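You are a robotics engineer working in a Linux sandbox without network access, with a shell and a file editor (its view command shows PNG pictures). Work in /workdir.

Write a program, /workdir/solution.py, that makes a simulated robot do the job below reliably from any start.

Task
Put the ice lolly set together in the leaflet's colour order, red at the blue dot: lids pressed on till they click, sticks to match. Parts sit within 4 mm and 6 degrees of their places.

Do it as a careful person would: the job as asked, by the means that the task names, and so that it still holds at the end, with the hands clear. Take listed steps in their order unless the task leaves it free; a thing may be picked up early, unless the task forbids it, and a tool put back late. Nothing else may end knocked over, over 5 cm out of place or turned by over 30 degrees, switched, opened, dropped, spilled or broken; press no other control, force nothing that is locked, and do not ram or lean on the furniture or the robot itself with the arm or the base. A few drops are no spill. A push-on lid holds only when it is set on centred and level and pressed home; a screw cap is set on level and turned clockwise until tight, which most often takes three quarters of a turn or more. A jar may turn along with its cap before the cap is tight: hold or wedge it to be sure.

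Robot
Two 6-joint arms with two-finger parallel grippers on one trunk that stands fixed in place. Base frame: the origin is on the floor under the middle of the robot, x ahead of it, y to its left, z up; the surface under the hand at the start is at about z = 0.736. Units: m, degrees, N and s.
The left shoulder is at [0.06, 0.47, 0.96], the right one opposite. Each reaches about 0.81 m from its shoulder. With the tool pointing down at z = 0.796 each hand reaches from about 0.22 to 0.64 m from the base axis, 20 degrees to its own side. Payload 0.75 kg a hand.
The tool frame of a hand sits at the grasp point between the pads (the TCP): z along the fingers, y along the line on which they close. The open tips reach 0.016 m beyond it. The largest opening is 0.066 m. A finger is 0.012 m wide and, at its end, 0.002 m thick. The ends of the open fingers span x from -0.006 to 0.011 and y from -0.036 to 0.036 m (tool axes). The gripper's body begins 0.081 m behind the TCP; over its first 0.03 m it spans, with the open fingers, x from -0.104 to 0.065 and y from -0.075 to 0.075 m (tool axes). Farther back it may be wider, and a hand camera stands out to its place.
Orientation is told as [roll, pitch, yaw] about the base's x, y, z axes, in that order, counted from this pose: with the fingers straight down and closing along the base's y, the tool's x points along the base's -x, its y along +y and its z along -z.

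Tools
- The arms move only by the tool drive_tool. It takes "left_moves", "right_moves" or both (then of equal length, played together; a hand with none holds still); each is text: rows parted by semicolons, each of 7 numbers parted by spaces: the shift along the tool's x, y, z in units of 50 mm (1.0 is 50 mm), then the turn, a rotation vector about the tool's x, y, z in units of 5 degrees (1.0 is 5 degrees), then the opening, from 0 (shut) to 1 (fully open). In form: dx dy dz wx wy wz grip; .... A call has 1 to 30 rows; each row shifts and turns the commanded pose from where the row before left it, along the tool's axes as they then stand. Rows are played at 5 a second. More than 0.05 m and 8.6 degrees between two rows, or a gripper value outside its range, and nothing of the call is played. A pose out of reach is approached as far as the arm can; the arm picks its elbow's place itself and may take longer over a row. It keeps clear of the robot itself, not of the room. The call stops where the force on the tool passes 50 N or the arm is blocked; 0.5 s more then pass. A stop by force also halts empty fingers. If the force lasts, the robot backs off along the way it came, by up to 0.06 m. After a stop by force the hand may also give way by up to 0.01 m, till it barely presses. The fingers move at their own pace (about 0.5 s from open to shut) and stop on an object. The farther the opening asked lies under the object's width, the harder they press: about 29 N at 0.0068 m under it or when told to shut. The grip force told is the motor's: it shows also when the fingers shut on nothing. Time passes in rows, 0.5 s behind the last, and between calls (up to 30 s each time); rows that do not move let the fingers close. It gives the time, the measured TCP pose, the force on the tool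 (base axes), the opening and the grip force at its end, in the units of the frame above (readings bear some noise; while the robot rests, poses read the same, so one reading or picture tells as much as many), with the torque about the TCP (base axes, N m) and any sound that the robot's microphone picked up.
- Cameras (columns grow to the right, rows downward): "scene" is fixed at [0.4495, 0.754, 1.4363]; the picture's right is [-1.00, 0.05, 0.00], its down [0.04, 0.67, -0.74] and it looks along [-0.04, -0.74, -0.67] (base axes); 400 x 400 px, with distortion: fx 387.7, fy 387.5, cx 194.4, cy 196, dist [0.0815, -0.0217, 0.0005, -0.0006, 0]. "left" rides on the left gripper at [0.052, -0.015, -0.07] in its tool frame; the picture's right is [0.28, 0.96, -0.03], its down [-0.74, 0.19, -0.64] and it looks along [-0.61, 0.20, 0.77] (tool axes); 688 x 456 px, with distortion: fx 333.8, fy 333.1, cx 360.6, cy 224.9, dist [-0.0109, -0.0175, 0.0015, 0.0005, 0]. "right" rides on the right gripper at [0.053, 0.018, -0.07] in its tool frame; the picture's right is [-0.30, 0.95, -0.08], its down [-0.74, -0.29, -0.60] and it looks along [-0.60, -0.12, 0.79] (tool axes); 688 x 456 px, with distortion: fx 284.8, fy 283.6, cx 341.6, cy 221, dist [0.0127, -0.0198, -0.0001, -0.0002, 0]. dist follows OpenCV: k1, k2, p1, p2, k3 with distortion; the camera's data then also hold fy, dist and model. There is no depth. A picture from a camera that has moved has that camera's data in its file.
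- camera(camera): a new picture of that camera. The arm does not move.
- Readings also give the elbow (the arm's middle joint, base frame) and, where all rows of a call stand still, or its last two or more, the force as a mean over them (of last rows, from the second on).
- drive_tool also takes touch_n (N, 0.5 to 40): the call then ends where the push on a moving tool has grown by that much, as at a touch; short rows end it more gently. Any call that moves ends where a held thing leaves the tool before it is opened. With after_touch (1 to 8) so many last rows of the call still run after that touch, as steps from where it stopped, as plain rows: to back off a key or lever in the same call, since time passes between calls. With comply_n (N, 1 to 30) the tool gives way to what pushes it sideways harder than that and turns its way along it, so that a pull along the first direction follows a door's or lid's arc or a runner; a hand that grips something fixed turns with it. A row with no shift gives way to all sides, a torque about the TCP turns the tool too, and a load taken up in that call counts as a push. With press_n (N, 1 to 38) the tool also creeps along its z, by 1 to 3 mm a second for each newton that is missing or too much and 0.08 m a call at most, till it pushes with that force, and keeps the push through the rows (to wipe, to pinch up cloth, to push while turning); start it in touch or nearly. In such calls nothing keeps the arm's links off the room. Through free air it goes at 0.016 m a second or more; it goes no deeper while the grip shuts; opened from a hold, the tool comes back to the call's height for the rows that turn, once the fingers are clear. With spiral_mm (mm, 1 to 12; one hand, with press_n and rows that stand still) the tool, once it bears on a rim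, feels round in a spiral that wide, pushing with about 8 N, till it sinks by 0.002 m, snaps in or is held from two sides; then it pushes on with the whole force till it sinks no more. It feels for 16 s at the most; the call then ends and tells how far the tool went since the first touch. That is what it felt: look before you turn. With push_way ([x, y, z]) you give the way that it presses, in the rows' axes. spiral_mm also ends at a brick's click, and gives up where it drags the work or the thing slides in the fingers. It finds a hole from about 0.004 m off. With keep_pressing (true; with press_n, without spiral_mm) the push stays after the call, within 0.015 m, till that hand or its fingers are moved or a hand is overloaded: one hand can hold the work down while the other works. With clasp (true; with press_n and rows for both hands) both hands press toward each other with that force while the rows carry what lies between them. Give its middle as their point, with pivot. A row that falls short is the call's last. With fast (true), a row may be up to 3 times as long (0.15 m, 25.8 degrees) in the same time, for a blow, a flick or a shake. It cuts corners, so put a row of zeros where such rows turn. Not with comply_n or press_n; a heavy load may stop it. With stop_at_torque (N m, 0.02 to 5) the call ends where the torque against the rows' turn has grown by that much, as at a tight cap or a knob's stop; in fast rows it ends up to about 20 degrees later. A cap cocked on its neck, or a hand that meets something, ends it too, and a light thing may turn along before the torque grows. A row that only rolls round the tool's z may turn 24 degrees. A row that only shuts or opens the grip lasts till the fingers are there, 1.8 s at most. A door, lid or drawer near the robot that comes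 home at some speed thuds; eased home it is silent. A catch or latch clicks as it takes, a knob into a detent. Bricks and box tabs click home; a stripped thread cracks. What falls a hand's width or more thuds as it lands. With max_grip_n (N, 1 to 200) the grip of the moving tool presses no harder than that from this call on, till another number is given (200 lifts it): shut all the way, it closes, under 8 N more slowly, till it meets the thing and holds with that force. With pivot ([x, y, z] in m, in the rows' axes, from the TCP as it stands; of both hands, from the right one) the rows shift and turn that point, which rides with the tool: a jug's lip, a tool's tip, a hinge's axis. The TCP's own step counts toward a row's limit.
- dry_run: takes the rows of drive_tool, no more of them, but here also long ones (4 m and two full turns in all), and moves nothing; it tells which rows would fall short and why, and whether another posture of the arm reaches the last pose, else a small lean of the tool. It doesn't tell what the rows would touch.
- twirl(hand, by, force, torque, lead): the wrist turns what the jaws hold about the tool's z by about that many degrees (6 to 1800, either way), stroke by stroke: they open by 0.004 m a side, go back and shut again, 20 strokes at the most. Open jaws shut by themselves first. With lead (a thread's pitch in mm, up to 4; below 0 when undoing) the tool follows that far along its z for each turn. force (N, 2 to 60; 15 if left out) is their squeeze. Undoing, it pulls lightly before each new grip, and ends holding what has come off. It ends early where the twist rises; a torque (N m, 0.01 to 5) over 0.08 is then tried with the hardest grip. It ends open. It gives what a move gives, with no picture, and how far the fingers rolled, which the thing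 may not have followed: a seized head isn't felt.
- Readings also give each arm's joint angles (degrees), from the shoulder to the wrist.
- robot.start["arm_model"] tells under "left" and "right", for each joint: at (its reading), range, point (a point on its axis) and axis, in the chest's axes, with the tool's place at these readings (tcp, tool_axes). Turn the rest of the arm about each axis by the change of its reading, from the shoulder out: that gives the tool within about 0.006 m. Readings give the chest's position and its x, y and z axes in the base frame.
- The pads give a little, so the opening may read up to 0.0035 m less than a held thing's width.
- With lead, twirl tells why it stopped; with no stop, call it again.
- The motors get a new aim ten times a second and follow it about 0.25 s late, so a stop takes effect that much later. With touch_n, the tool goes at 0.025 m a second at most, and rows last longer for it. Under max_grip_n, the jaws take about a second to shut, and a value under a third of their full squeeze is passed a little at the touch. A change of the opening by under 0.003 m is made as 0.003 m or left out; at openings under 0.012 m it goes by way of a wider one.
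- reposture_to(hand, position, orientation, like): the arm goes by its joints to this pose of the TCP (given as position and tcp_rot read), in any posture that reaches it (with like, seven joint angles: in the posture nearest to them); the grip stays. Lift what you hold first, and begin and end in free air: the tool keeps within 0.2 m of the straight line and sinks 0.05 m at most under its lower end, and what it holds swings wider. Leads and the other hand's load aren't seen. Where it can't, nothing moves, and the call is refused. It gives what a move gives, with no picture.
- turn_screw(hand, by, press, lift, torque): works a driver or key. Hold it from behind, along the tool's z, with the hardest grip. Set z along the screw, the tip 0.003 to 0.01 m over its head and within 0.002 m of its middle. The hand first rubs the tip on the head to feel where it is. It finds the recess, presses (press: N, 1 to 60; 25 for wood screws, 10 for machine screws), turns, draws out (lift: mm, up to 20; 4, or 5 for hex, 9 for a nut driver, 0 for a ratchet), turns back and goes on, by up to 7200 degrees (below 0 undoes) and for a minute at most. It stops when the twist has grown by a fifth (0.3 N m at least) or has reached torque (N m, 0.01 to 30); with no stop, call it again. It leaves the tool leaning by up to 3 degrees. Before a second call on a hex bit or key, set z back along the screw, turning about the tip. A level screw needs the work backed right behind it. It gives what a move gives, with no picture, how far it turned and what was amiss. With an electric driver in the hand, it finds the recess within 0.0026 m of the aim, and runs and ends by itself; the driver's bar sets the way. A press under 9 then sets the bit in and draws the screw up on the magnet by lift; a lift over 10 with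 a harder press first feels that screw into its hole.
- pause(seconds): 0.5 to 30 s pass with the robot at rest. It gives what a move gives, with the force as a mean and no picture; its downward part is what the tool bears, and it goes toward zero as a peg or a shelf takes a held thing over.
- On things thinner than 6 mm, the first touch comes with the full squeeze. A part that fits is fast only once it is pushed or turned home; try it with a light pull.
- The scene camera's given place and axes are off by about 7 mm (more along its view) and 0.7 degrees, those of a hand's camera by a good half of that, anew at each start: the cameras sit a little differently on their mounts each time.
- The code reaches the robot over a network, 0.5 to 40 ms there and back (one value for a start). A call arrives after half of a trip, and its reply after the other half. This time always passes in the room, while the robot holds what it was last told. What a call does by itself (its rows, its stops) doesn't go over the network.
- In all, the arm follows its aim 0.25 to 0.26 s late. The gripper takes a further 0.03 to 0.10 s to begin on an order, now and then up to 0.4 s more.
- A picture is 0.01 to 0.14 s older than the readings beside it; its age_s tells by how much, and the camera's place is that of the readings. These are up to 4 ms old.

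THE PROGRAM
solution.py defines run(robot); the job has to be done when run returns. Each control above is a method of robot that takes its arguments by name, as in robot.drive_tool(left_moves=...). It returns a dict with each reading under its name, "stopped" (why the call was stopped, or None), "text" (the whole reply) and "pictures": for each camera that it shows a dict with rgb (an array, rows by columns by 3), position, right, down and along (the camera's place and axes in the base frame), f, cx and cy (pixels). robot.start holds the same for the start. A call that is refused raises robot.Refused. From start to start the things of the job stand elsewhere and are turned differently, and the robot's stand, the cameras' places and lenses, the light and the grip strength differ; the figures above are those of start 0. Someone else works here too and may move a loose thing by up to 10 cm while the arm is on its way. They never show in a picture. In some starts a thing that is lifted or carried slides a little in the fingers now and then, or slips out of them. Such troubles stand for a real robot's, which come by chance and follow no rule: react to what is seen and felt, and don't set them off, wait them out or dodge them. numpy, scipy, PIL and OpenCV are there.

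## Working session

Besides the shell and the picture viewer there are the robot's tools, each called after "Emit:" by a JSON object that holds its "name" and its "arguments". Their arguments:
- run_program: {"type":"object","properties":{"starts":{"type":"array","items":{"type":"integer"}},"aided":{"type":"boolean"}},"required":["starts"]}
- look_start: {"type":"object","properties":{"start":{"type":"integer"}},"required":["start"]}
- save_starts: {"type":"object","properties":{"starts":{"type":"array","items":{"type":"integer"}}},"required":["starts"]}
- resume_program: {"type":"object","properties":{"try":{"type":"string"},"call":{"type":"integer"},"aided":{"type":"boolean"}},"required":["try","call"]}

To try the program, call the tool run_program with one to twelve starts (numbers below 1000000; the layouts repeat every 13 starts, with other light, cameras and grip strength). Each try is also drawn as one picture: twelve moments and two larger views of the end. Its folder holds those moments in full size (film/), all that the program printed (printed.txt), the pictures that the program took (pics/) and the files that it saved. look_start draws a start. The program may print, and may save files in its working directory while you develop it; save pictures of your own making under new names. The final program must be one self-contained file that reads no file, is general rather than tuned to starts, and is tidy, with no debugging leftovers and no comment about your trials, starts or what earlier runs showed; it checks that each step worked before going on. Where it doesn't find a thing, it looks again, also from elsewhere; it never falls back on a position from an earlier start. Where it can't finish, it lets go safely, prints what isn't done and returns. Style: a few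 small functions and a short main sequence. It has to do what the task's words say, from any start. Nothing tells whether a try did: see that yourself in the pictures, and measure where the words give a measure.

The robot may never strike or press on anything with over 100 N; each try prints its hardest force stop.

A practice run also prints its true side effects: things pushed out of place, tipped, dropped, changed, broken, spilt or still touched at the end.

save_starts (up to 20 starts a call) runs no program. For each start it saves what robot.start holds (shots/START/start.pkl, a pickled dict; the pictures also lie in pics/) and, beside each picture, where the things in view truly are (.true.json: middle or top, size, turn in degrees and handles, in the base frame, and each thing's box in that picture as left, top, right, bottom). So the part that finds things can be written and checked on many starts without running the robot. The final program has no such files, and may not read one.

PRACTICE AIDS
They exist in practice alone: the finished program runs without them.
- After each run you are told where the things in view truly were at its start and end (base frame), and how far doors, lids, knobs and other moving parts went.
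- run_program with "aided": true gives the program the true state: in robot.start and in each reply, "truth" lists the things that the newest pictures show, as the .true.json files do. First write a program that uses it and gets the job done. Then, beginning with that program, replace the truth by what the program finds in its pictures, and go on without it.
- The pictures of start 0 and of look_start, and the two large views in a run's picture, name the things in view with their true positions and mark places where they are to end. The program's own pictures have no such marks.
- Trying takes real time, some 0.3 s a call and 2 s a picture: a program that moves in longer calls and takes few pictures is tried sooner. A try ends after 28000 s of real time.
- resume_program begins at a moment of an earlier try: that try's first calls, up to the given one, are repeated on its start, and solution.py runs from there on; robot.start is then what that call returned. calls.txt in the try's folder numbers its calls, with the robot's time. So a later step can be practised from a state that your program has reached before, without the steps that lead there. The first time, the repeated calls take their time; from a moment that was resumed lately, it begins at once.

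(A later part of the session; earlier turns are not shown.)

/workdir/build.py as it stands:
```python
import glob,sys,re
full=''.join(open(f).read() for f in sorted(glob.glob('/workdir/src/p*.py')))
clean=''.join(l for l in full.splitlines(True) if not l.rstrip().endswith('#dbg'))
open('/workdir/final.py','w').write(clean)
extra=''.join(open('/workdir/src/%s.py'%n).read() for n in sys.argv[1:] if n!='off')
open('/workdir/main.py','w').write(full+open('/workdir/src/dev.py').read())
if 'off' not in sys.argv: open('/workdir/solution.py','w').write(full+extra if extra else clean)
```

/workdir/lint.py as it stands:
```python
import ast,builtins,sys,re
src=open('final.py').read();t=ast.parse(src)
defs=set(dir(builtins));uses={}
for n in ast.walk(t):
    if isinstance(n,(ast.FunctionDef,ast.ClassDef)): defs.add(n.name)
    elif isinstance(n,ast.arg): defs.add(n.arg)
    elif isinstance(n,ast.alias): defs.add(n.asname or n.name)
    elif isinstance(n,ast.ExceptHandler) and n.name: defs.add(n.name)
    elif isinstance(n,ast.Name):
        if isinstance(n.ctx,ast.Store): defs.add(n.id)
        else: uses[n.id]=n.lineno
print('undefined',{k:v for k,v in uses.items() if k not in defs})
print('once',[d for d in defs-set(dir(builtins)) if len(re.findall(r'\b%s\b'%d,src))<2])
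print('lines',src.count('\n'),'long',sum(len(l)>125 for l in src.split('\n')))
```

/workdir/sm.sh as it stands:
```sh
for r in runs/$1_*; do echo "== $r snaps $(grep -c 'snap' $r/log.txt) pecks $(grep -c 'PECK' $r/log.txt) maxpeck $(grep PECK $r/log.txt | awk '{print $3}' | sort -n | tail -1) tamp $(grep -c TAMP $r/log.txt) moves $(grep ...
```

```bash
cd /workdir; python3 build.py dev go; python3 lint.py; grep -c "^CK=" solution.py
```

```text
undefined {}
once ['__str__', 'run']
lines 1697 long 0
0
```

Emit:
{"name": "run_program", "arguments": {"starts": [258,260,261,262,263,264,265,266,267,268,269,270]}}

```text
start 258: the program ran to its end; ended at 1145 s after 768 calls; force stops 0; side effects: none; picture: runs/038_start258/film.png
truly, at the start (base frame, m): lolly stand middle [0.345, 0.155, 0.776], turned -30.0 degrees; lolly mould middle [0.362, 0.354, 0.795], turned 22.0 degrees; red lolly stick middle [0.575, 0.133, 0.816], turned -85.0 degrees; lolly mould middle [0.575, 0.265, 0.795], turned 86.0 degrees; yellow lolly stick middle [0.585, 0.026, 0.816], turned -85.0 degrees; lolly mould middle [0.66, 0.167, 0.795], turned -180.0 degrees; green lolly stick middle [0.574, 0.187, 0.816], turned -85.0 degrees; lolly mould middle [0.643, 0.23, 0.795], turned -75.0 degrees; blue lolly stick middle [0.583, 0.08, 0.816], turned -85.0 degrees; red drip lid middle [0.358, -0.04, 0.758], turned 159.0 degrees; yellow drip lid middle [0.561, -0.052, 0.758], turned -20.0 degrees; green drip lid middle [0.587, -0.183, 0.758], turned 25.0 degrees; blue drip lid middle [0.49, -0.247, 0.758], turned 90.0 degrees; stick holder middle [0.579, 0.107, 0.769], turned -85.0 degrees
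truly, at the end (base frame, m): lolly stand middle [0.338, 0.16, 0.776], turned -31.0 degrees; lolly mould middle [0.306, 0.179, 0.8], turned -31.0 degrees; red lolly stick middle [0.242, 0.218, 0.837], turned -31.0 degrees; lolly mould middle [0.242, 0.218, 0.8], turned 149.0 degrees; yellow lolly stick middle [0.306, 0.179, 0.837], turned -32.0 degrees; lolly mould middle [0.435, 0.102, 0.8], turned 149.0 degrees; green lolly stick middle [0.371, 0.14, 0.837], turned 151.0 degrees; lolly mould middle [0.371, 0.141, 0.8], turned 150.0 degrees; blue lolly stick middle [0.435, 0.102, 0.837], turned 150.0 degrees; red drip lid middle [0.242, 0.218, 0.849], turned 149.0 degrees; yellow drip lid middle [0.306, 0.179, 0.849], turned -31.0 degrees; green drip lid middle [0.371, 0.141, 0.849], turned 151.0 degrees; blue drip lid middle [0.435, 0.102, 0.849], turned 150.0 degrees
The lolly set is put together.

start 260: the program ran to its end; ended at 1013 s after 813 calls; force stops 0; side effects: none; picture: runs/038_start260/film.png
truly, at the start (base frame, m): lolly stand middle [0.361, 0.069, 0.763], turned -76.0 degrees; lolly mould middle [0.496, 0.402, 0.782], turned -5.0 degrees; red lolly stick middle [0.548, 0.163, 0.802], turned -91.0 degrees; lolly mould middle [0.576, 0.262, 0.782], turned 148.0 degrees; yellow lolly stick middle [0.546, 0.057, 0.802], turned -91.0 degrees; lolly mould middle [0.395, 0.359, 0.782], turned -9.0 degrees; green lolly stick middle [0.545, 0.004, 0.802], turned -91.0 degrees; lolly mould middle [0.481, 0.313, 0.782], turned 172.0 degrees; blue lolly stick middle [0.547, 0.11, 0.802], turned -91.0 degrees; red drip lid middle [0.505, -0.21, 0.745], turned 46.0 degrees; yellow drip lid middle [0.301, -0.084, 0.745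], turned -168.0 degrees; green drip lid middle [0.376, -0.219, 0.745], turned -9.0 degrees; blue drip lid middle [0.556, -0.083, 0.745], turned 3.0 degrees; stick holder middle [0.545, 0.083, 0.757], turned -91.0 degrees
truly, at the end (base frame, m): lolly stand middle [0.36, 0.063, 0.763], turned -76.0 degrees; lolly mould middle [0.387, -0.044, 0.787], turned -76.0 degrees; red lolly stick middle [0.331, 0.172, 0.824], turned -75.0 degrees; lolly mould middle [0.331, 0.172, 0.787], turned 104.0 degrees; yellow lolly stick middle [0.35, 0.1, 0.824], turned -77.0 degrees; lolly mould middle [0.369, 0.028, 0.787], turned -76.0 degrees; green lolly stick middle [0.369, 0.028, 0.824], turned -76.0 degrees; lolly mould middle [0.351, 0.1, 0.787], turned 104.0 degrees; blue lolly stick middle [0.387, -0.044, 0.824], turned -74.0 degrees; red drip lid middle [0.331, 0.172, 0.835], turned 105.0 degrees; yellow drip lid middle [0.351, 0.1, 0.835], turned -76.0 degrees; green drip lid middle [0.369, 0.028, 0.835], turned 105.0 degrees; blue drip lid middle [0.387, -0.044, 0.835], turned 106.0 degrees
The lolly set is put together.

start 261: the program ran to its end; ended at 903 s after 693 calls; force stops 0; side effects: none; picture: runs/038_start261/film.png
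truly, at the start (base frame, m): lolly stand middle [0.393, -0.069, 0.758], turned -38.0 degrees; lolly mould middle [0.477, 0.062, 0.775], turned 50.0 degrees; red lolly stick middle [0.579, -0.124, 0.794], turned -79.0 degrees; lolly mould middle [0.414, 0.159, 0.775], turned 104.0 degrees; yellow lolly stick middle [0.602, -0.22, 0.794], turned -79.0 degrees; lolly mould middle [0.584, 0.28, 0.775], turned 173.0 degrees; green lolly stick middle [0.575, -0.174, 0.794], turned -69.0 degrees; lolly mould middle [0.464, 0.301, 0.775], turned -9.0 degrees; blue lolly stick middle [0.573, -0.076, 0.794], turned -79.0 degrees; red drip lid middle [0.504, -0.349, 0.742], turned -2.0 degrees; yellow drip lid middle [0.401, -0.292, 0.742], turned -161.0 degrees; green drip lid middle [0.38, -0.39, 0.742], turned -43.0 degrees; blue drip lid middle [0.594, -0.303, 0.742], turned -177.0 degrees; stick holder middle [0.586, -0.148, 0.752], turned -79.0 degrees
truly, at the end (base frame, m): lolly stand middle [0.388, -0.068, 0.758], turned -38.0 degrees; lolly mould middle [0.468, -0.131, 0.78], turned -38.0 degrees; red lolly stick middle [0.307, -0.005, 0.814], turned -40.0 degrees; lolly mould middle [0.415, -0.09, 0.78], turned 142.0 degrees; yellow lolly stick middle [0.362, -0.048, 0.814], turned -38.0 degrees; lolly mould middle [0.362, -0.047, 0.78], turned 142.0 degrees; green lolly stick middle [0.415, -0.09, 0.814], turned -38.0 degrees; lolly mould middle [0.307, -0.005, 0.78], turned -38.0 degrees; blue lolly stick middle [0.468, -0.131, 0.814], turned -38.0 degrees; red drip lid middle [0.307, -0.005, 0.824], turned 140.0 degrees; yellow drip lid middle [0.362, -0.047, 0.824], turned -38.0 degrees; green drip lid middle [0.415, -0.09, 0.824], turned -37.0 degrees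; blue drip lid middle [0.468, -0.131, 0.824], turned 142.0 degrees
The lolly set is put together.

start 262: the program ran to its end; ended at 1023 s after 735 calls; force stops 0; side effects: none; picture: runs/038_start262/film.png
truly, at the start (base frame, m): lolly stand middle [0.398, 0.048, 0.766], turned -154.0 degrees; lolly mould middle [0.489, 0.434, 0.785], turned -65.0 degrees; red lolly stick middle [0.627, 0.098, 0.805], turned -97.0 degrees; lolly mould middle [0.341, 0.274, 0.785], turned 66.0 degrees; yellow lolly stick middle [0.624, 0.045, 0.805], turned 83.0 degrees; lolly mould middle [0.411, 0.382, 0.785], turned 94.0 degrees; green lolly stick middle [0.637, 0.151, 0.805], turned -97.0 degrees; lolly mould middle [0.477, 0.335, 0.785], turned 93.0 degrees; blue lolly stick middle [0.615, -0.008, 0.805], turned 83.0 degrees; red drip lid middle [0.667, -0.314, 0.748], turned -26.0 degrees; yellow drip lid middle [0.584, -0.173, 0.748], turned 113.0 degrees; green drip lid middle [0.374, -0.233, 0.748], turned -152.0 degrees; blue drip lid middle [0.476, -0.276, 0.748], turned -100.0 degrees; stick holder middle [0.626, 0.071, 0.759], turned -97.0 degrees
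truly, at the end (base frame, m): lolly stand middle [0.396, 0.049, 0.766], turned -155.0 degrees; lolly mould middle [0.43, 0.065, 0.79], turned 25.0 degrees; red lolly stick middle [0.499, 0.096, 0.827], turned -155.0 degrees; lolly mould middle [0.498, 0.096, 0.79], turned 25.0 degrees; yellow lolly stick middle [0.43, 0.065, 0.827], turned 25.0 degrees; lolly mould middle [0.294, 0.002, 0.79], turned 25.0 degrees; green lolly stick middle [0.361, 0.034, 0.827], turned -156.0 degrees; lolly mould middle [0.361, 0.034, 0.79], turned 25.0 degrees; blue lolly stick middle [0.294, 0.001, 0.827], turned 26.0 degrees; red drip lid middle [0.498, 0.096, 0.838], turned 25.0 degrees; yellow drip lid middle [0.43, 0.065, 0.838], turned 24.0 degrees; green drip lid middle [0.361, 0.034, 0.838], turned -156.0 degrees; blue drip lid middle [0.294, 0.002, 0.838], turned -154.0 degrees
blue stick: there is no way to bring the blue stick to its place
The lolly set is put together.

start 263: the program ran to its end; ended at 938 s after 649 calls; force stops 0; side effects: none; picture: runs/038_start263/film.png
truly, at the start (base frame, m): lolly stand middle [0.339, -0.087, 0.771], turned 86.0 degrees; lolly mould middle [0.5, 0.235, 0.787], turned 114.0 degrees; red lolly stick middle [0.576, 0.025, 0.806], turned -105.0 degrees; lolly mould middle [0.457, 0.305, 0.787], turned -40.0 degrees; yellow lolly stick middle [0.553, -0.069, 0.806], turned -105.0 degrees; lolly mould middle [0.661, 0.168, 0.787], turned -165.0 degrees; green lolly stick middle [0.591, 0.07, 0.806], turned -105.0 degrees; lolly mould middle [0.688, 0.291, 0.787], turned 35.0 degrees; blue lolly stick middle [0.566, -0.023, 0.806], turned -105.0 degrees; red drip lid middle [0.605, -0.257,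 0.755], turned 154.0 degrees; yellow drip lid middle [0.429, -0.375, 0.755], turned -103.0 degrees; green drip lid middle [0.527, -0.295, 0.755], turned -168.0 degrees; blue drip lid middle [0.477, -0.202, 0.755], turned -110.0 degrees; stick holder middle [0.571, 0.001, 0.765], turned -105.0 degrees
truly, at the end (base frame, m): lolly stand middle [0.339, -0.088, 0.771], turned 86.0 degrees; lolly mould middle [0.345, 0.013, 0.792], turned 86.0 degrees; red lolly stick middle [0.332, -0.189, 0.826], turned -93.0 degrees; lolly mould middle [0.341, -0.055, 0.792], turned -94.0 degrees; yellow lolly stick middle [0.337, -0.122, 0.826], turned -92.0 degrees; lolly mould middle [0.337, -0.122, 0.792], turned 86.0 degrees; green lolly stick middle [0.341, -0.055, 0.826], turned -94.0 degrees; lolly mould middle [0.332, -0.189, 0.792], turned -93.0 degrees; blue lolly stick middle [0.346, 0.013, 0.826], turned -93.0 degrees; red drip lid middle [0.332, -0.189, 0.836], turned -94.0 degrees; yellow drip lid middle [0.337, -0.122, 0.836], turned -93.0 degrees; green drip lid middle [0.341, -0.055, 0.836], turned -94.0 degrees; blue drip lid middle [0.345, 0.013, 0.836], turned -94.0 degrees
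red lid: the red lid is not where it was
The lolly set is put together.

start 264: the program ran to its end; ended at 962 s after 822 calls; force stops 0; side effects: none; picture: runs/038_start264/film.png
truly, at the start (base frame, m): lolly stand middle [0.377, 0.064, 0.756], turned -89.0 degrees; lolly mould middle [0.662, 0.074, 0.773], turned -87.0 degrees; red lolly stick middle [0.542, 0.073, 0.793], turned 77.0 degrees; lolly mould middle [0.492, 0.346, 0.773], turned 164.0 degrees; yellow lolly stick middle [0.55, 0.019, 0.793], turned -99.0 degrees; lolly mould middle [0.628, 0.296, 0.773], turned -168.0 degrees; green lolly stick middle [0.575, 0.166, 0.793], turned -99.0 degrees; lolly mould middle [0.538, 0.26, 0.773], turned -157.0 degrees; blue lolly stick middle [0.564, 0.117, 0.793], turned 81.0 degrees; red drip lid middle [0.451, -0.197, 0.739], turned -111.0 degrees; yellow drip lid middle [0.568, -0.176, 0.739], turned 98.0 degrees; green drip lid middle [0.581, -0.296, 0.739], turned 41.0 degrees; blue drip lid middle [0.51, -0.092, 0.739], turned 111.0 degrees; stick holder middle [0.561, 0.093, 0.75], turned -99.0 degrees
truly, at the end (base frame, m): lolly stand middle [0.376, 0.066, 0.756], turned -89.0 degrees; lolly mould middle [0.374, 0.171, 0.778], turned -89.0 degrees; red lolly stick middle [0.374, 0.171, 0.813], turned 91.0 degrees; lolly mould middle [0.375, 0.101, 0.778], turned 91.0 degrees; yellow lolly stick middle [0.375, 0.1, 0.813], turned -90.0 degrees; lolly mould middle [0.378, -0.038, 0.778], turned 91.0 degrees; green lolly stick middle [0.378, 0.031, 0.813], turned -89.0 degrees; lolly mould middle [0.378, 0.031, 0.778], turned 91.0 degrees; blue lolly stick middle [0.378, -0.038, 0.813], turned 90.0 degrees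; red drip lid middle [0.374, 0.171, 0.823], turned -90.0 degrees; yellow drip lid middle [0.375, 0.101, 0.823], turned 92.0 degrees; green drip lid middle [0.378, 0.031, 0.823], turned 91.0 degrees; blue drip lid middle [0.378, -0.038, 0.823], turned 90.0 degrees
The lolly set is put together.

start 265: the program ran to its end; ended at 1145 s after 822 calls; force stops 0; side effects: none; picture: runs/038_start265/film.png
truly, at the start (base frame, m): lolly stand middle [0.408, -0.062, 0.771], turned 97.0 degrees; lolly mould middle [0.38, 0.119, 0.788], turned -153.0 degrees; red lolly stick middle [0.597, -0.03, 0.807], turned 86.0 degrees; lolly mould middle [0.423, 0.259, 0.788], turned -15.0 degrees; yellow lolly stick middle [0.594, -0.08, 0.807], turned -94.0 degrees; lolly mould middle [0.526, 0.059, 0.788], turned -107.0 degrees; green lolly stick middle [0.603, 0.068, 0.807], turned -94.0 degrees; lolly mould middle [0.529, 0.186, 0.788], turned -25.0 degrees; blue lolly stick middle [0.597, 0.019, 0.807], turned 86.0 degrees; red drip lid middle [0.55, -0.143, 0.754], turned 11.0 degrees; yellow drip lid middle [0.712, -0.251, 0.754], turned 134.0 degrees; green drip lid middle [0.298, -0.212, 0.754], turned 138.0 degrees; blue drip lid middle [0.423, -0.308, 0.754], turned 49.0 degrees; stick holder middle [0.597, -0.006, 0.765], turned -94.0 degrees
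truly, at the end (base frame, m): lolly stand middle [0.397, -0.066, 0.771], turned 95.0 degrees; lolly mould middle [0.406, -0.169, 0.793], turned -86.0 degrees; red lolly stick middle [0.405, -0.169, 0.827], turned 95.0 degrees; lolly mould middle [0.394, -0.031, 0.793], turned -85.0 degrees; yellow lolly stick middle [0.4, -0.101, 0.827], turned -86.0 degrees; lolly mould middle [0.389, 0.037, 0.793], turned -85.0 degrees; green lolly stick middle [0.394, -0.031, 0.827], turned -88.0 degrees; lolly mould middle [0.4, -0.101, 0.793], turned -85.0 degrees; blue lolly stick middle [0.389, 0.037, 0.827], turned 96.0 degrees; red drip lid middle [0.406, -0.169, 0.838], turned 94.0 degrees; yellow drip lid middle [0.4, -0.101, 0.838], turned 95.0 degrees; green drip lid middle [0.394, -0.031, 0.838], turned -85.0 degrees; blue drip lid middle [0.389, 0.037, 0.838], turned 96.0 degrees
The lolly set is put together.

start 266: the program ran to its end; ended at 1182 s after 736 calls; force stops 0; side effects: none; picture: runs/038_start266/film.png
truly, at the start (base frame, m): lolly stand middle [0.3, 0.089, 0.763], turned -82.0 degrees; lolly mould middle [0.43, 0.296, 0.78], turned -76.0 degrees; red lolly stick middle [0.523, -0.005, 0.798], turned 125.0 degrees; lolly mould middle [0.6, 0.452, 0.78], turned -81.0 degrees; yellow lolly stick middle [0.55, -0.044, 0.798], turned -55.0 degrees; lolly mould middle [0.452, 0.38, 0.78], turned -114.0 degrees; green lolly stick middle [0.47, 0.072, 0.798], turned -55.0 degrees; lolly mould middle [0.547, 0.213, 0.78], turned 115.0 degrees; blue lolly stick middle [0.494, 0.032, 0.798], turned 125.0 degrees; red drip lid middle [0.538, -0.154, 0.748], turned 25.0 degrees; yellow drip lid middle [0.678, -0.196,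 0.748], turned -34.0 degrees; green drip lid middle [0.564, -0.277, 0.748], turned -59.0 degrees; blue drip lid middle [0.468, -0.226, 0.748], turned 95.0 degrees; stick holder middle [0.509, 0.013, 0.758], turned -55.0 degrees; leaflet middle [0.76, 0.161, 0.877], turned -88.0 degrees
truly, at the end (base frame, m): lolly stand middle [0.3, 0.091, 0.763], turned -82.0 degrees; lolly mould middle [0.304, 0.058, 0.784], turned -82.0 degrees; red lolly stick middle [0.287, 0.188, 0.817], turned 98.0 degrees; lolly mould middle [0.296, 0.123, 0.784], turned -82.0 degrees; yellow lolly stick middle [0.297, 0.123, 0.817], turned -82.0 degrees; lolly mould middle [0.287, 0.188, 0.784], turned 98.0 degrees; green lolly stick middle [0.304, 0.058, 0.817], turned -79.0 degrees; lolly mould middle [0.313, -0.007, 0.784], turned 98.0 degrees; blue lolly stick middle [0.314, -0.007, 0.817], turned 99.0 degrees; red drip lid middle [0.287, 0.188, 0.827], turned 99.0 degrees; yellow drip lid middle [0.296, 0.123, 0.827], turned -82.0 degrees; green drip lid middle [0.304, 0.058, 0.827], turned 99.0 degrees; blue drip lid middle [0.313, -0.007, 0.827], turned 99.0 degrees
The lolly set is put together.

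start 267: the program ran to its end; ended at 900 s after 731 calls; force stops 0; side effects: none; picture: runs/038_start267/film.png
truly, at the start (base frame, m): lolly stand middle [0.422, 0.107, 0.76], turned -39.0 degrees; lolly mould middle [0.39, 0.314, 0.777], turned 13.0 degrees; red lolly stick middle [0.612, 0.064, 0.795], turned 100.0 degrees; lolly mould middle [0.4, 0.44, 0.777], turned -168.0 degrees; yellow lolly stick middle [0.592, 0.158, 0.795], turned 100.0 degrees; lolly mould middle [0.521, 0.294, 0.777], turned -61.0 degrees; green lolly stick middle [0.583, 0.205, 0.795], turned -78.0 degrees; lolly mould middle [0.558, 0.518, 0.777], turned -139.0 degrees; blue lolly stick middle [0.603, 0.111, 0.795], turned -80.0 degrees; red drip lid middle [0.481, -0.234, 0.744], turned -80.0 degrees; yellow drip lid middle [0.539, -0.103, 0.744], turned -6.0 degrees; green drip lid middle [0.399, -0.066, 0.744], turned -113.0 degrees; blue drip lid middle [0.588, -0.226, 0.744], turned 59.0 degrees; stick holder middle [0.597, 0.135, 0.754], turned -80.0 degrees
truly, at the end (base frame, m): lolly stand middle [0.413, 0.102, 0.76], turned -40.0 degrees; lolly mould middle [0.438, 0.081, 0.781], turned -40.0 degrees; red lolly stick middle [0.335, 0.168, 0.815], turned 139.0 degrees; lolly mould middle [0.387, 0.124, 0.781], turned 140.0 degrees; yellow lolly stick middle [0.386, 0.124, 0.815], turned 139.0 degrees; lolly mould middle [0.336, 0.168, 0.781], turned -40.0 degrees; green lolly stick middle [0.438, 0.081, 0.815], turned -39.0 degrees; lolly mould middle [0.49, 0.037, 0.781], turned 140.0 degrees; blue lolly stick middle [0.489, 0.037, 0.815], turned -40.0 degrees; red drip lid middle [0.336, 0.168, 0.825], turned -41.0 degrees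; yellow drip lid middle [0.387, 0.124, 0.825], turned -40.0 degrees; green drip lid middle [0.438, 0.081, 0.825], turned -39.0 degrees; blue drip lid middle [0.49, 0.037, 0.825], turned 141.0 degrees
The lolly set is put together.

start 268: the program ran to its end; ended at 1061 s after 950 calls; force stops 0; side effects: none; picture: runs/038_start268/film.png
truly, at the start (base frame, m): lolly stand middle [0.36, 0.057, 0.769], turned -47.0 degrees; lolly mould middle [0.557, 0.271, 0.787], turned 53.0 degrees; red lolly stick middle [0.596, 0.062, 0.807], turned -94.0 degrees; lolly mould middle [0.348, 0.337, 0.787], turned -33.0 degrees; yellow lolly stick middle [0.589, -0.041, 0.807], turned -94.0 degrees; lolly mould middle [0.504, 0.349, 0.787], turned -12.0 degrees; green lolly stick middle [0.6, 0.113, 0.807], turned -94.0 degrees; lolly mould middle [0.528, 0.201, 0.787], turned -133.0 degrees; blue lolly stick middle [0.593, 0.01, 0.807], turned -94.0 degrees; red drip lid middle [0.436, -0.223, 0.753], turned 149.0 degrees; yellow drip lid middle [0.653, -0.128, 0.753], turned -75.0 degrees; green drip lid middle [0.567, -0.194, 0.753], turned 35.0 degrees; blue drip lid middle [0.361, -0.276, 0.753], turned -26.0 degrees; stick holder middle [0.596, 0.036, 0.763], turned -94.0 degrees
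truly, at the end (base frame, m): lolly stand middle [0.357, 0.062, 0.769], turned -47.0 degrees; lolly mould middle [0.332, 0.089, 0.793], turned -47.0 degrees; red lolly stick middle [0.283, 0.141, 0.828], turned 133.0 degrees; lolly mould middle [0.381, 0.035, 0.793], turned -47.0 degrees; yellow lolly stick middle [0.332, 0.088, 0.828], turned -47.0 degrees; lolly mould middle [0.431, -0.017, 0.793], turned -47.0 degrees; green lolly stick middle [0.382, 0.035, 0.828], turned 134.0 degrees; lolly mould middle [0.283, 0.141, 0.793], turned 133.0 degrees; blue lolly stick middle [0.431, -0.017, 0.828], turned -46.0 degrees; red drip lid middle [0.283, 0.141, 0.839], turned 132.0 degrees; yellow drip lid middle [0.332, 0.089, 0.839], turned -47.0 degrees; green drip lid middle [0.381, 0.035, 0.839], turned 134.0 degrees; blue drip lid middle [0.431, -0.017, 0.839], turned 134.0 degrees
The lolly set is put together.

start 269: the program ran to its end; ended at 953 s after 721 calls; force stops 0; side effects: none; picture: runs/038_start269/film.png
truly, at the start (base frame, m): lolly stand middle [0.44, 0.054, 0.769], turned 92.0 degrees; lolly mould middle [0.372, 0.316, 0.787], turned -179.0 degrees; red lolly stick middle [0.569, 0.046, 0.807], turned -100.0 degrees; lolly mould middle [0.336, 0.173, 0.787], turned -57.0 degrees; yellow lolly stick middle [0.551, -0.054, 0.807], turned -100.0 degrees; lolly mould middle [0.505, 0.263, 0.787], turned 132.0 degrees; green lolly stick middle [0.581, 0.096, 0.807], turned -100.0 degrees; lolly mould middle [0.527, 0.16, 0.787], turned -24.0 degrees; blue lolly stick middle [0.563, -0.005, 0.807], turned -100.0 degrees; red drip lid middle [0.372, -0.176, 0.752], turned 164.0 degrees; yellow drip lid middle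 [0.57, -0.146, 0.752], turned 88.0 degrees; green drip lid middle [0.568, -0.348, 0.752], turned 159.0 degrees; blue drip lid middle [0.467, -0.14, 0.752], turned 164.0 degrees; stick holder middle [0.566, 0.021, 0.763], turned -100.0 degrees
truly, at the end (base frame, m): lolly stand middle [0.431, 0.056, 0.769], turned 92.0 degrees; lolly mould middle [0.43, 0.091, 0.792], turned 92.0 degrees; red lolly stick middle [0.436, -0.051, 0.828], turned -87.0 degrees; lolly mould middle [0.432, 0.02, 0.792], turned -88.0 degrees; yellow lolly stick middle [0.432, 0.019, 0.828], turned -86.0 degrees; lolly mould middle [0.427, 0.164, 0.792], turned 92.0 degrees; green lolly stick middle [0.429, 0.092, 0.828], turned -88.0 degrees; lolly mould middle [0.436, -0.051, 0.792], turned -88.0 degrees; blue lolly stick middle [0.427, 0.164, 0.828], turned -87.0 degrees; red drip lid middle [0.436, -0.051, 0.839], turned -87.0 degrees; yellow drip lid middle [0.432, 0.02, 0.839], turned 94.0 degrees; green drip lid middle [0.43, 0.091, 0.839], turned -88.0 degrees; blue drip lid middle [0.427, 0.164, 0.839], turned 93.0 degrees
The lolly set is put together.

start 270: the program ran to its end; ended at 1048 s after 755 calls; force stops 0; side effects: none; picture: runs/038_start270/film.png
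truly, at the start (base frame, m): lolly stand middle [0.393, -0.071, 0.768], turned -82.0 degrees; lolly mould middle [0.377, 0.194, 0.785], turned -65.0 degrees; red lolly stick middle [0.596, 0.039, 0.805], turned -93.0 degrees; lolly mould middle [0.42, 0.403, 0.785], turned 101.0 degrees; yellow lolly stick middle [0.59, -0.062, 0.805], turned -93.0 degrees; lolly mould middle [0.498, 0.167, 0.785], turned 27.0 degrees; green lolly stick middle [0.596, -0.012, 0.805], turned -93.0 degrees; lolly mould middle [0.502, 0.278, 0.785], turned 127.0 degrees; blue lolly stick middle [0.586, 0.087, 0.805], turned -91.0 degrees; red drip lid middle [0.352, -0.345, 0.751], turned -13.0 degrees; yellow drip lid middle [0.593, -0.157, 0.751], turned -30.0 degrees; green drip lid middle [0.674, -0.287, 0.751], turned 53.0 degrees; blue drip lid middle [0.542, -0.297, 0.751], turned -163.0 degrees
truly, at the end (base frame, m): lolly stand middle [0.384, -0.066, 0.768], turned -83.0 degrees; lolly mould middle [0.38, -0.031, 0.79], turned -83.0 degrees; red lolly stick middle [0.371, 0.039, 0.825], turned -84.0 degrees; lolly mould middle [0.397, -0.172, 0.79], turned 97.0 degrees; yellow lolly stick middle [0.38, -0.031, 0.825], turned -82.0 degrees; lolly mould middle [0.388, -0.101, 0.79], turned -83.0 degrees; green lolly stick middle [0.389, -0.102, 0.825], turned -81.0 degrees; lolly mould middle [0.372, 0.039, 0.79], turned 97.0 degrees; blue lolly stick middle [0.397, -0.172, 0.825], turned -83.0 degrees; red drip lid middle [0.372, 0.039, 0.836], turned -84.0 degrees; yellow drip lid middle [0.38, -0.031, 0.836], turned -82.0 degrees; green drip lid middle [0.388, -0.101, 0.836], turned 98.0 degrees; blue drip lid middle [0.397, -0.172, 0.836], turned -83.0 degrees
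white mould: the white mould is not where it was
blue stick: the blue stick is not where it was
The lolly set is put together.
```

```bash
cd /workdir; cp final.py tmp/final_038.py; sh sm.sh 038; grep -h "BLOCKED" runs/038*/log.txt; grep -h " leaflet\| dot" runs/038*/log.txt | cut -d' ' -f3-5 | tr '\n' ' '; echo; grep "MOVE blue stick\|TROUBLE" -A0 runs/038_start262/log.txt; grep -B7 -A5 TROUBLE runs/038_start270/log.txt | grep -v "settle\|trim" | cut -c1-170
```

```text
== runs/038_start258 snaps 4 pecks 19 maxpeck 1 tamp 0 moves 13 #60  22 1.07;#118  44 1.07;
== runs/038_start260 snaps 4 pecks 21 maxpeck 4 tamp 0 moves 12 #60  22 1.06;#60 SEARCH yellow stick 0.12;
== runs/038_start261 snaps 4 pecks 17 maxpeck 2 tamp 0 moves 12 #56  22 0.97;
== runs/038_start262 snaps 4 pecks 15 maxpeck 1 tamp 0 moves 15 #63  22 1.07;#619 TROUBLE there is no way to bring the blue stick to its place;
== runs/038_start263 snaps 4 pecks 12 maxpeck 0 tamp 0 moves 13 #63  22 0.96;#237 TROUBLE the red lid is not where it was;#247 SEARCH red lid 0.12;
== runs/038_start264 snaps 4 pecks 30 maxpeck 3 tamp 0 moves 12 #63  22 1.00;
== runs/038_start265 snaps 4 pecks 23 maxpeck 2 tamp 0 moves 12 #59 explore False 22 1.0;#118  44 0.98;
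== runs/038_start266 snaps 4 pecks 16 maxpeck 1 tamp 0 moves 12 #59  22 0.94;#59 SEARCH yellow lid 0.12;#67 SEARCH yellow lid 0.22;#89 SEARCH yellow lid inf;#125 SEARCH yellow lid 0.1;
== runs/038_start267 snaps 4 pecks 18 maxpeck 1 tamp 0 moves 12 #60  22 0.96;
== runs/038_start268 snaps 4 pecks 35 maxpeck 4 tamp 0 moves 14 #58  22 1.02;
== runs/038_start269 snaps 4 pecks 16 maxpeck 1 tamp 0 moves 13 #62  22 1.02;
== runs/038_start270 snaps 4 pecks 17 maxpeck 2 tamp 0 moves 14 #59  22 1.01;#156 TROUBLE the mould is not where it was;#162 SEARCH mould 0.12;#515 TROUBLE the blue stick is not where it was;#525 SEARCH blue stick 0.12;
#631  BLOCKED 0.0238 0.0349
dot [0.00 0.00] dot [0.00 5.82] leaflet 0.72 ['red', dot [0.00 3.20] leaflet 0.65 ['red', dot [0.00 1.09] leaflet 0.60 ['red', dot [0.00 1.69] leaflet 0.64 ['red', dot [2.65 0.00] leaflet 0.72 ['red', dot [0.00 2.02] leaflet 0.61 ['red', dot [3.31 0.00] leaflet 0.71 ['red', dot [0.00 1.03] leaflet 0.61 ['red', dot [0.00 2.57] leaflet 0.57 ['red', dot [0.00 2.63] leaflet 0.61 ['red', dot [0.52 0.00] leaflet 0.55 ['red', dot [0.00 1.35] leaflet 0.67 ['red', 
#603 MOVE blue stick le+60 0
--
#619 TROUBLE there is no way to bring the blue stick to its place
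--
#632 MOVE blue stick le+52 0
--
#674 MOVE blue stick le+28 0
#147  misfit [-2.30 -0.03  0.52  0.08  0.02 -0.22] True
#151   pic 150 l stand:0.96/3/128 stand:0.95/1/134 mould:0.84/1/164 mould:0.85/2/162
#151   pic 151 r stand:0.74/17/243 stand:0.75/4/246 mould:0.77/2/167 mould:0.76/2/167
#151  JUDGE white mould [ 0.05  0.48 -0.16  0.32 -0.58  0.07] True
#151 CHECKPOINT cpu 44 [62.08 54.00] [331.39  97.00]
#151 MOVE white mould rs+4 0
#156   pic 156 r stand:0.89/6/532 stand:0.89/2/532 mould:0.33/2/170 mould:0.46/0/173
#156 TROUBLE the white mould is not where it was
#162 CHECKPOINT cpu 48 [63.61 55.00] [360.57 107.00]
#162 SEARCH white mould 0.12
#170  found white mould on white stand [ 406.73 -172.46  786.47] [-0.00 -0.00  1.00] 0.80
#170  JUDGE white mould [-1.16  0.78  1.57  0.06  0.20  0.17] True
#170 CHECKPOINT cpu 56 [68.44 58.00] [382.74 112.00]
--
#512   pic 512 l stand:0.68/21/85 stand:0.69/4/89 mould:- mould:- lid:0.90/4/243 lid:0.91/8/243 stick:0.98/1/81 stick:0.98/1/81
#512  JUDGE white mould [ 0.35 -0.60  0.28 -0.05  0.14  0.89] True
#512  JUDGE green lid [-0.14  0.16  0.02  0.04  0.07  0.42] True
#512  JUDGE green stick [-0.10 -0.33  0.53 -0.18 -0.06  0.54] True
#512 CHECKPOINT cpu 87 [187.73 159.00] [973.05 353.00]
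#512 MOVE blue stick ls+52 0
#515   pic 515 l holder:0.84/3/108 holder:0.82/1/109 stick:0.00/9/111 stick:0.00/12/122
#515 TROUBLE the blue stick is not where it was
#525 CHECKPOINT cpu 88 [188.85 160.00] [992.73 365.00]
#525 SEARCH blue stick 0.12
#545  found blue stick on wood holder [588.52  87.84 801.30] [0.00 0.07 1.00] 0.98
#545 MOVE blue stick ls+52 0
#548   pic 548 l holder:0.75/1/136 holder:0.80/2/119 stick:1.00/5/117 stick:0.99/1/116
```

```bash
cd /workdir && python3 build.py && python3 lint.py; wc -l solution.py; diff solution.py tmp/final_038.py && echo same; grep -n "open(\|#dbg\|pickle\|imwrite\|truth" solution.py | head; awk 'length>120' solution.py | wc -l
```

```text
undefined {}
once ['run', '__str__']
lines 1697 long 0
1697 solution.py
same
1
```

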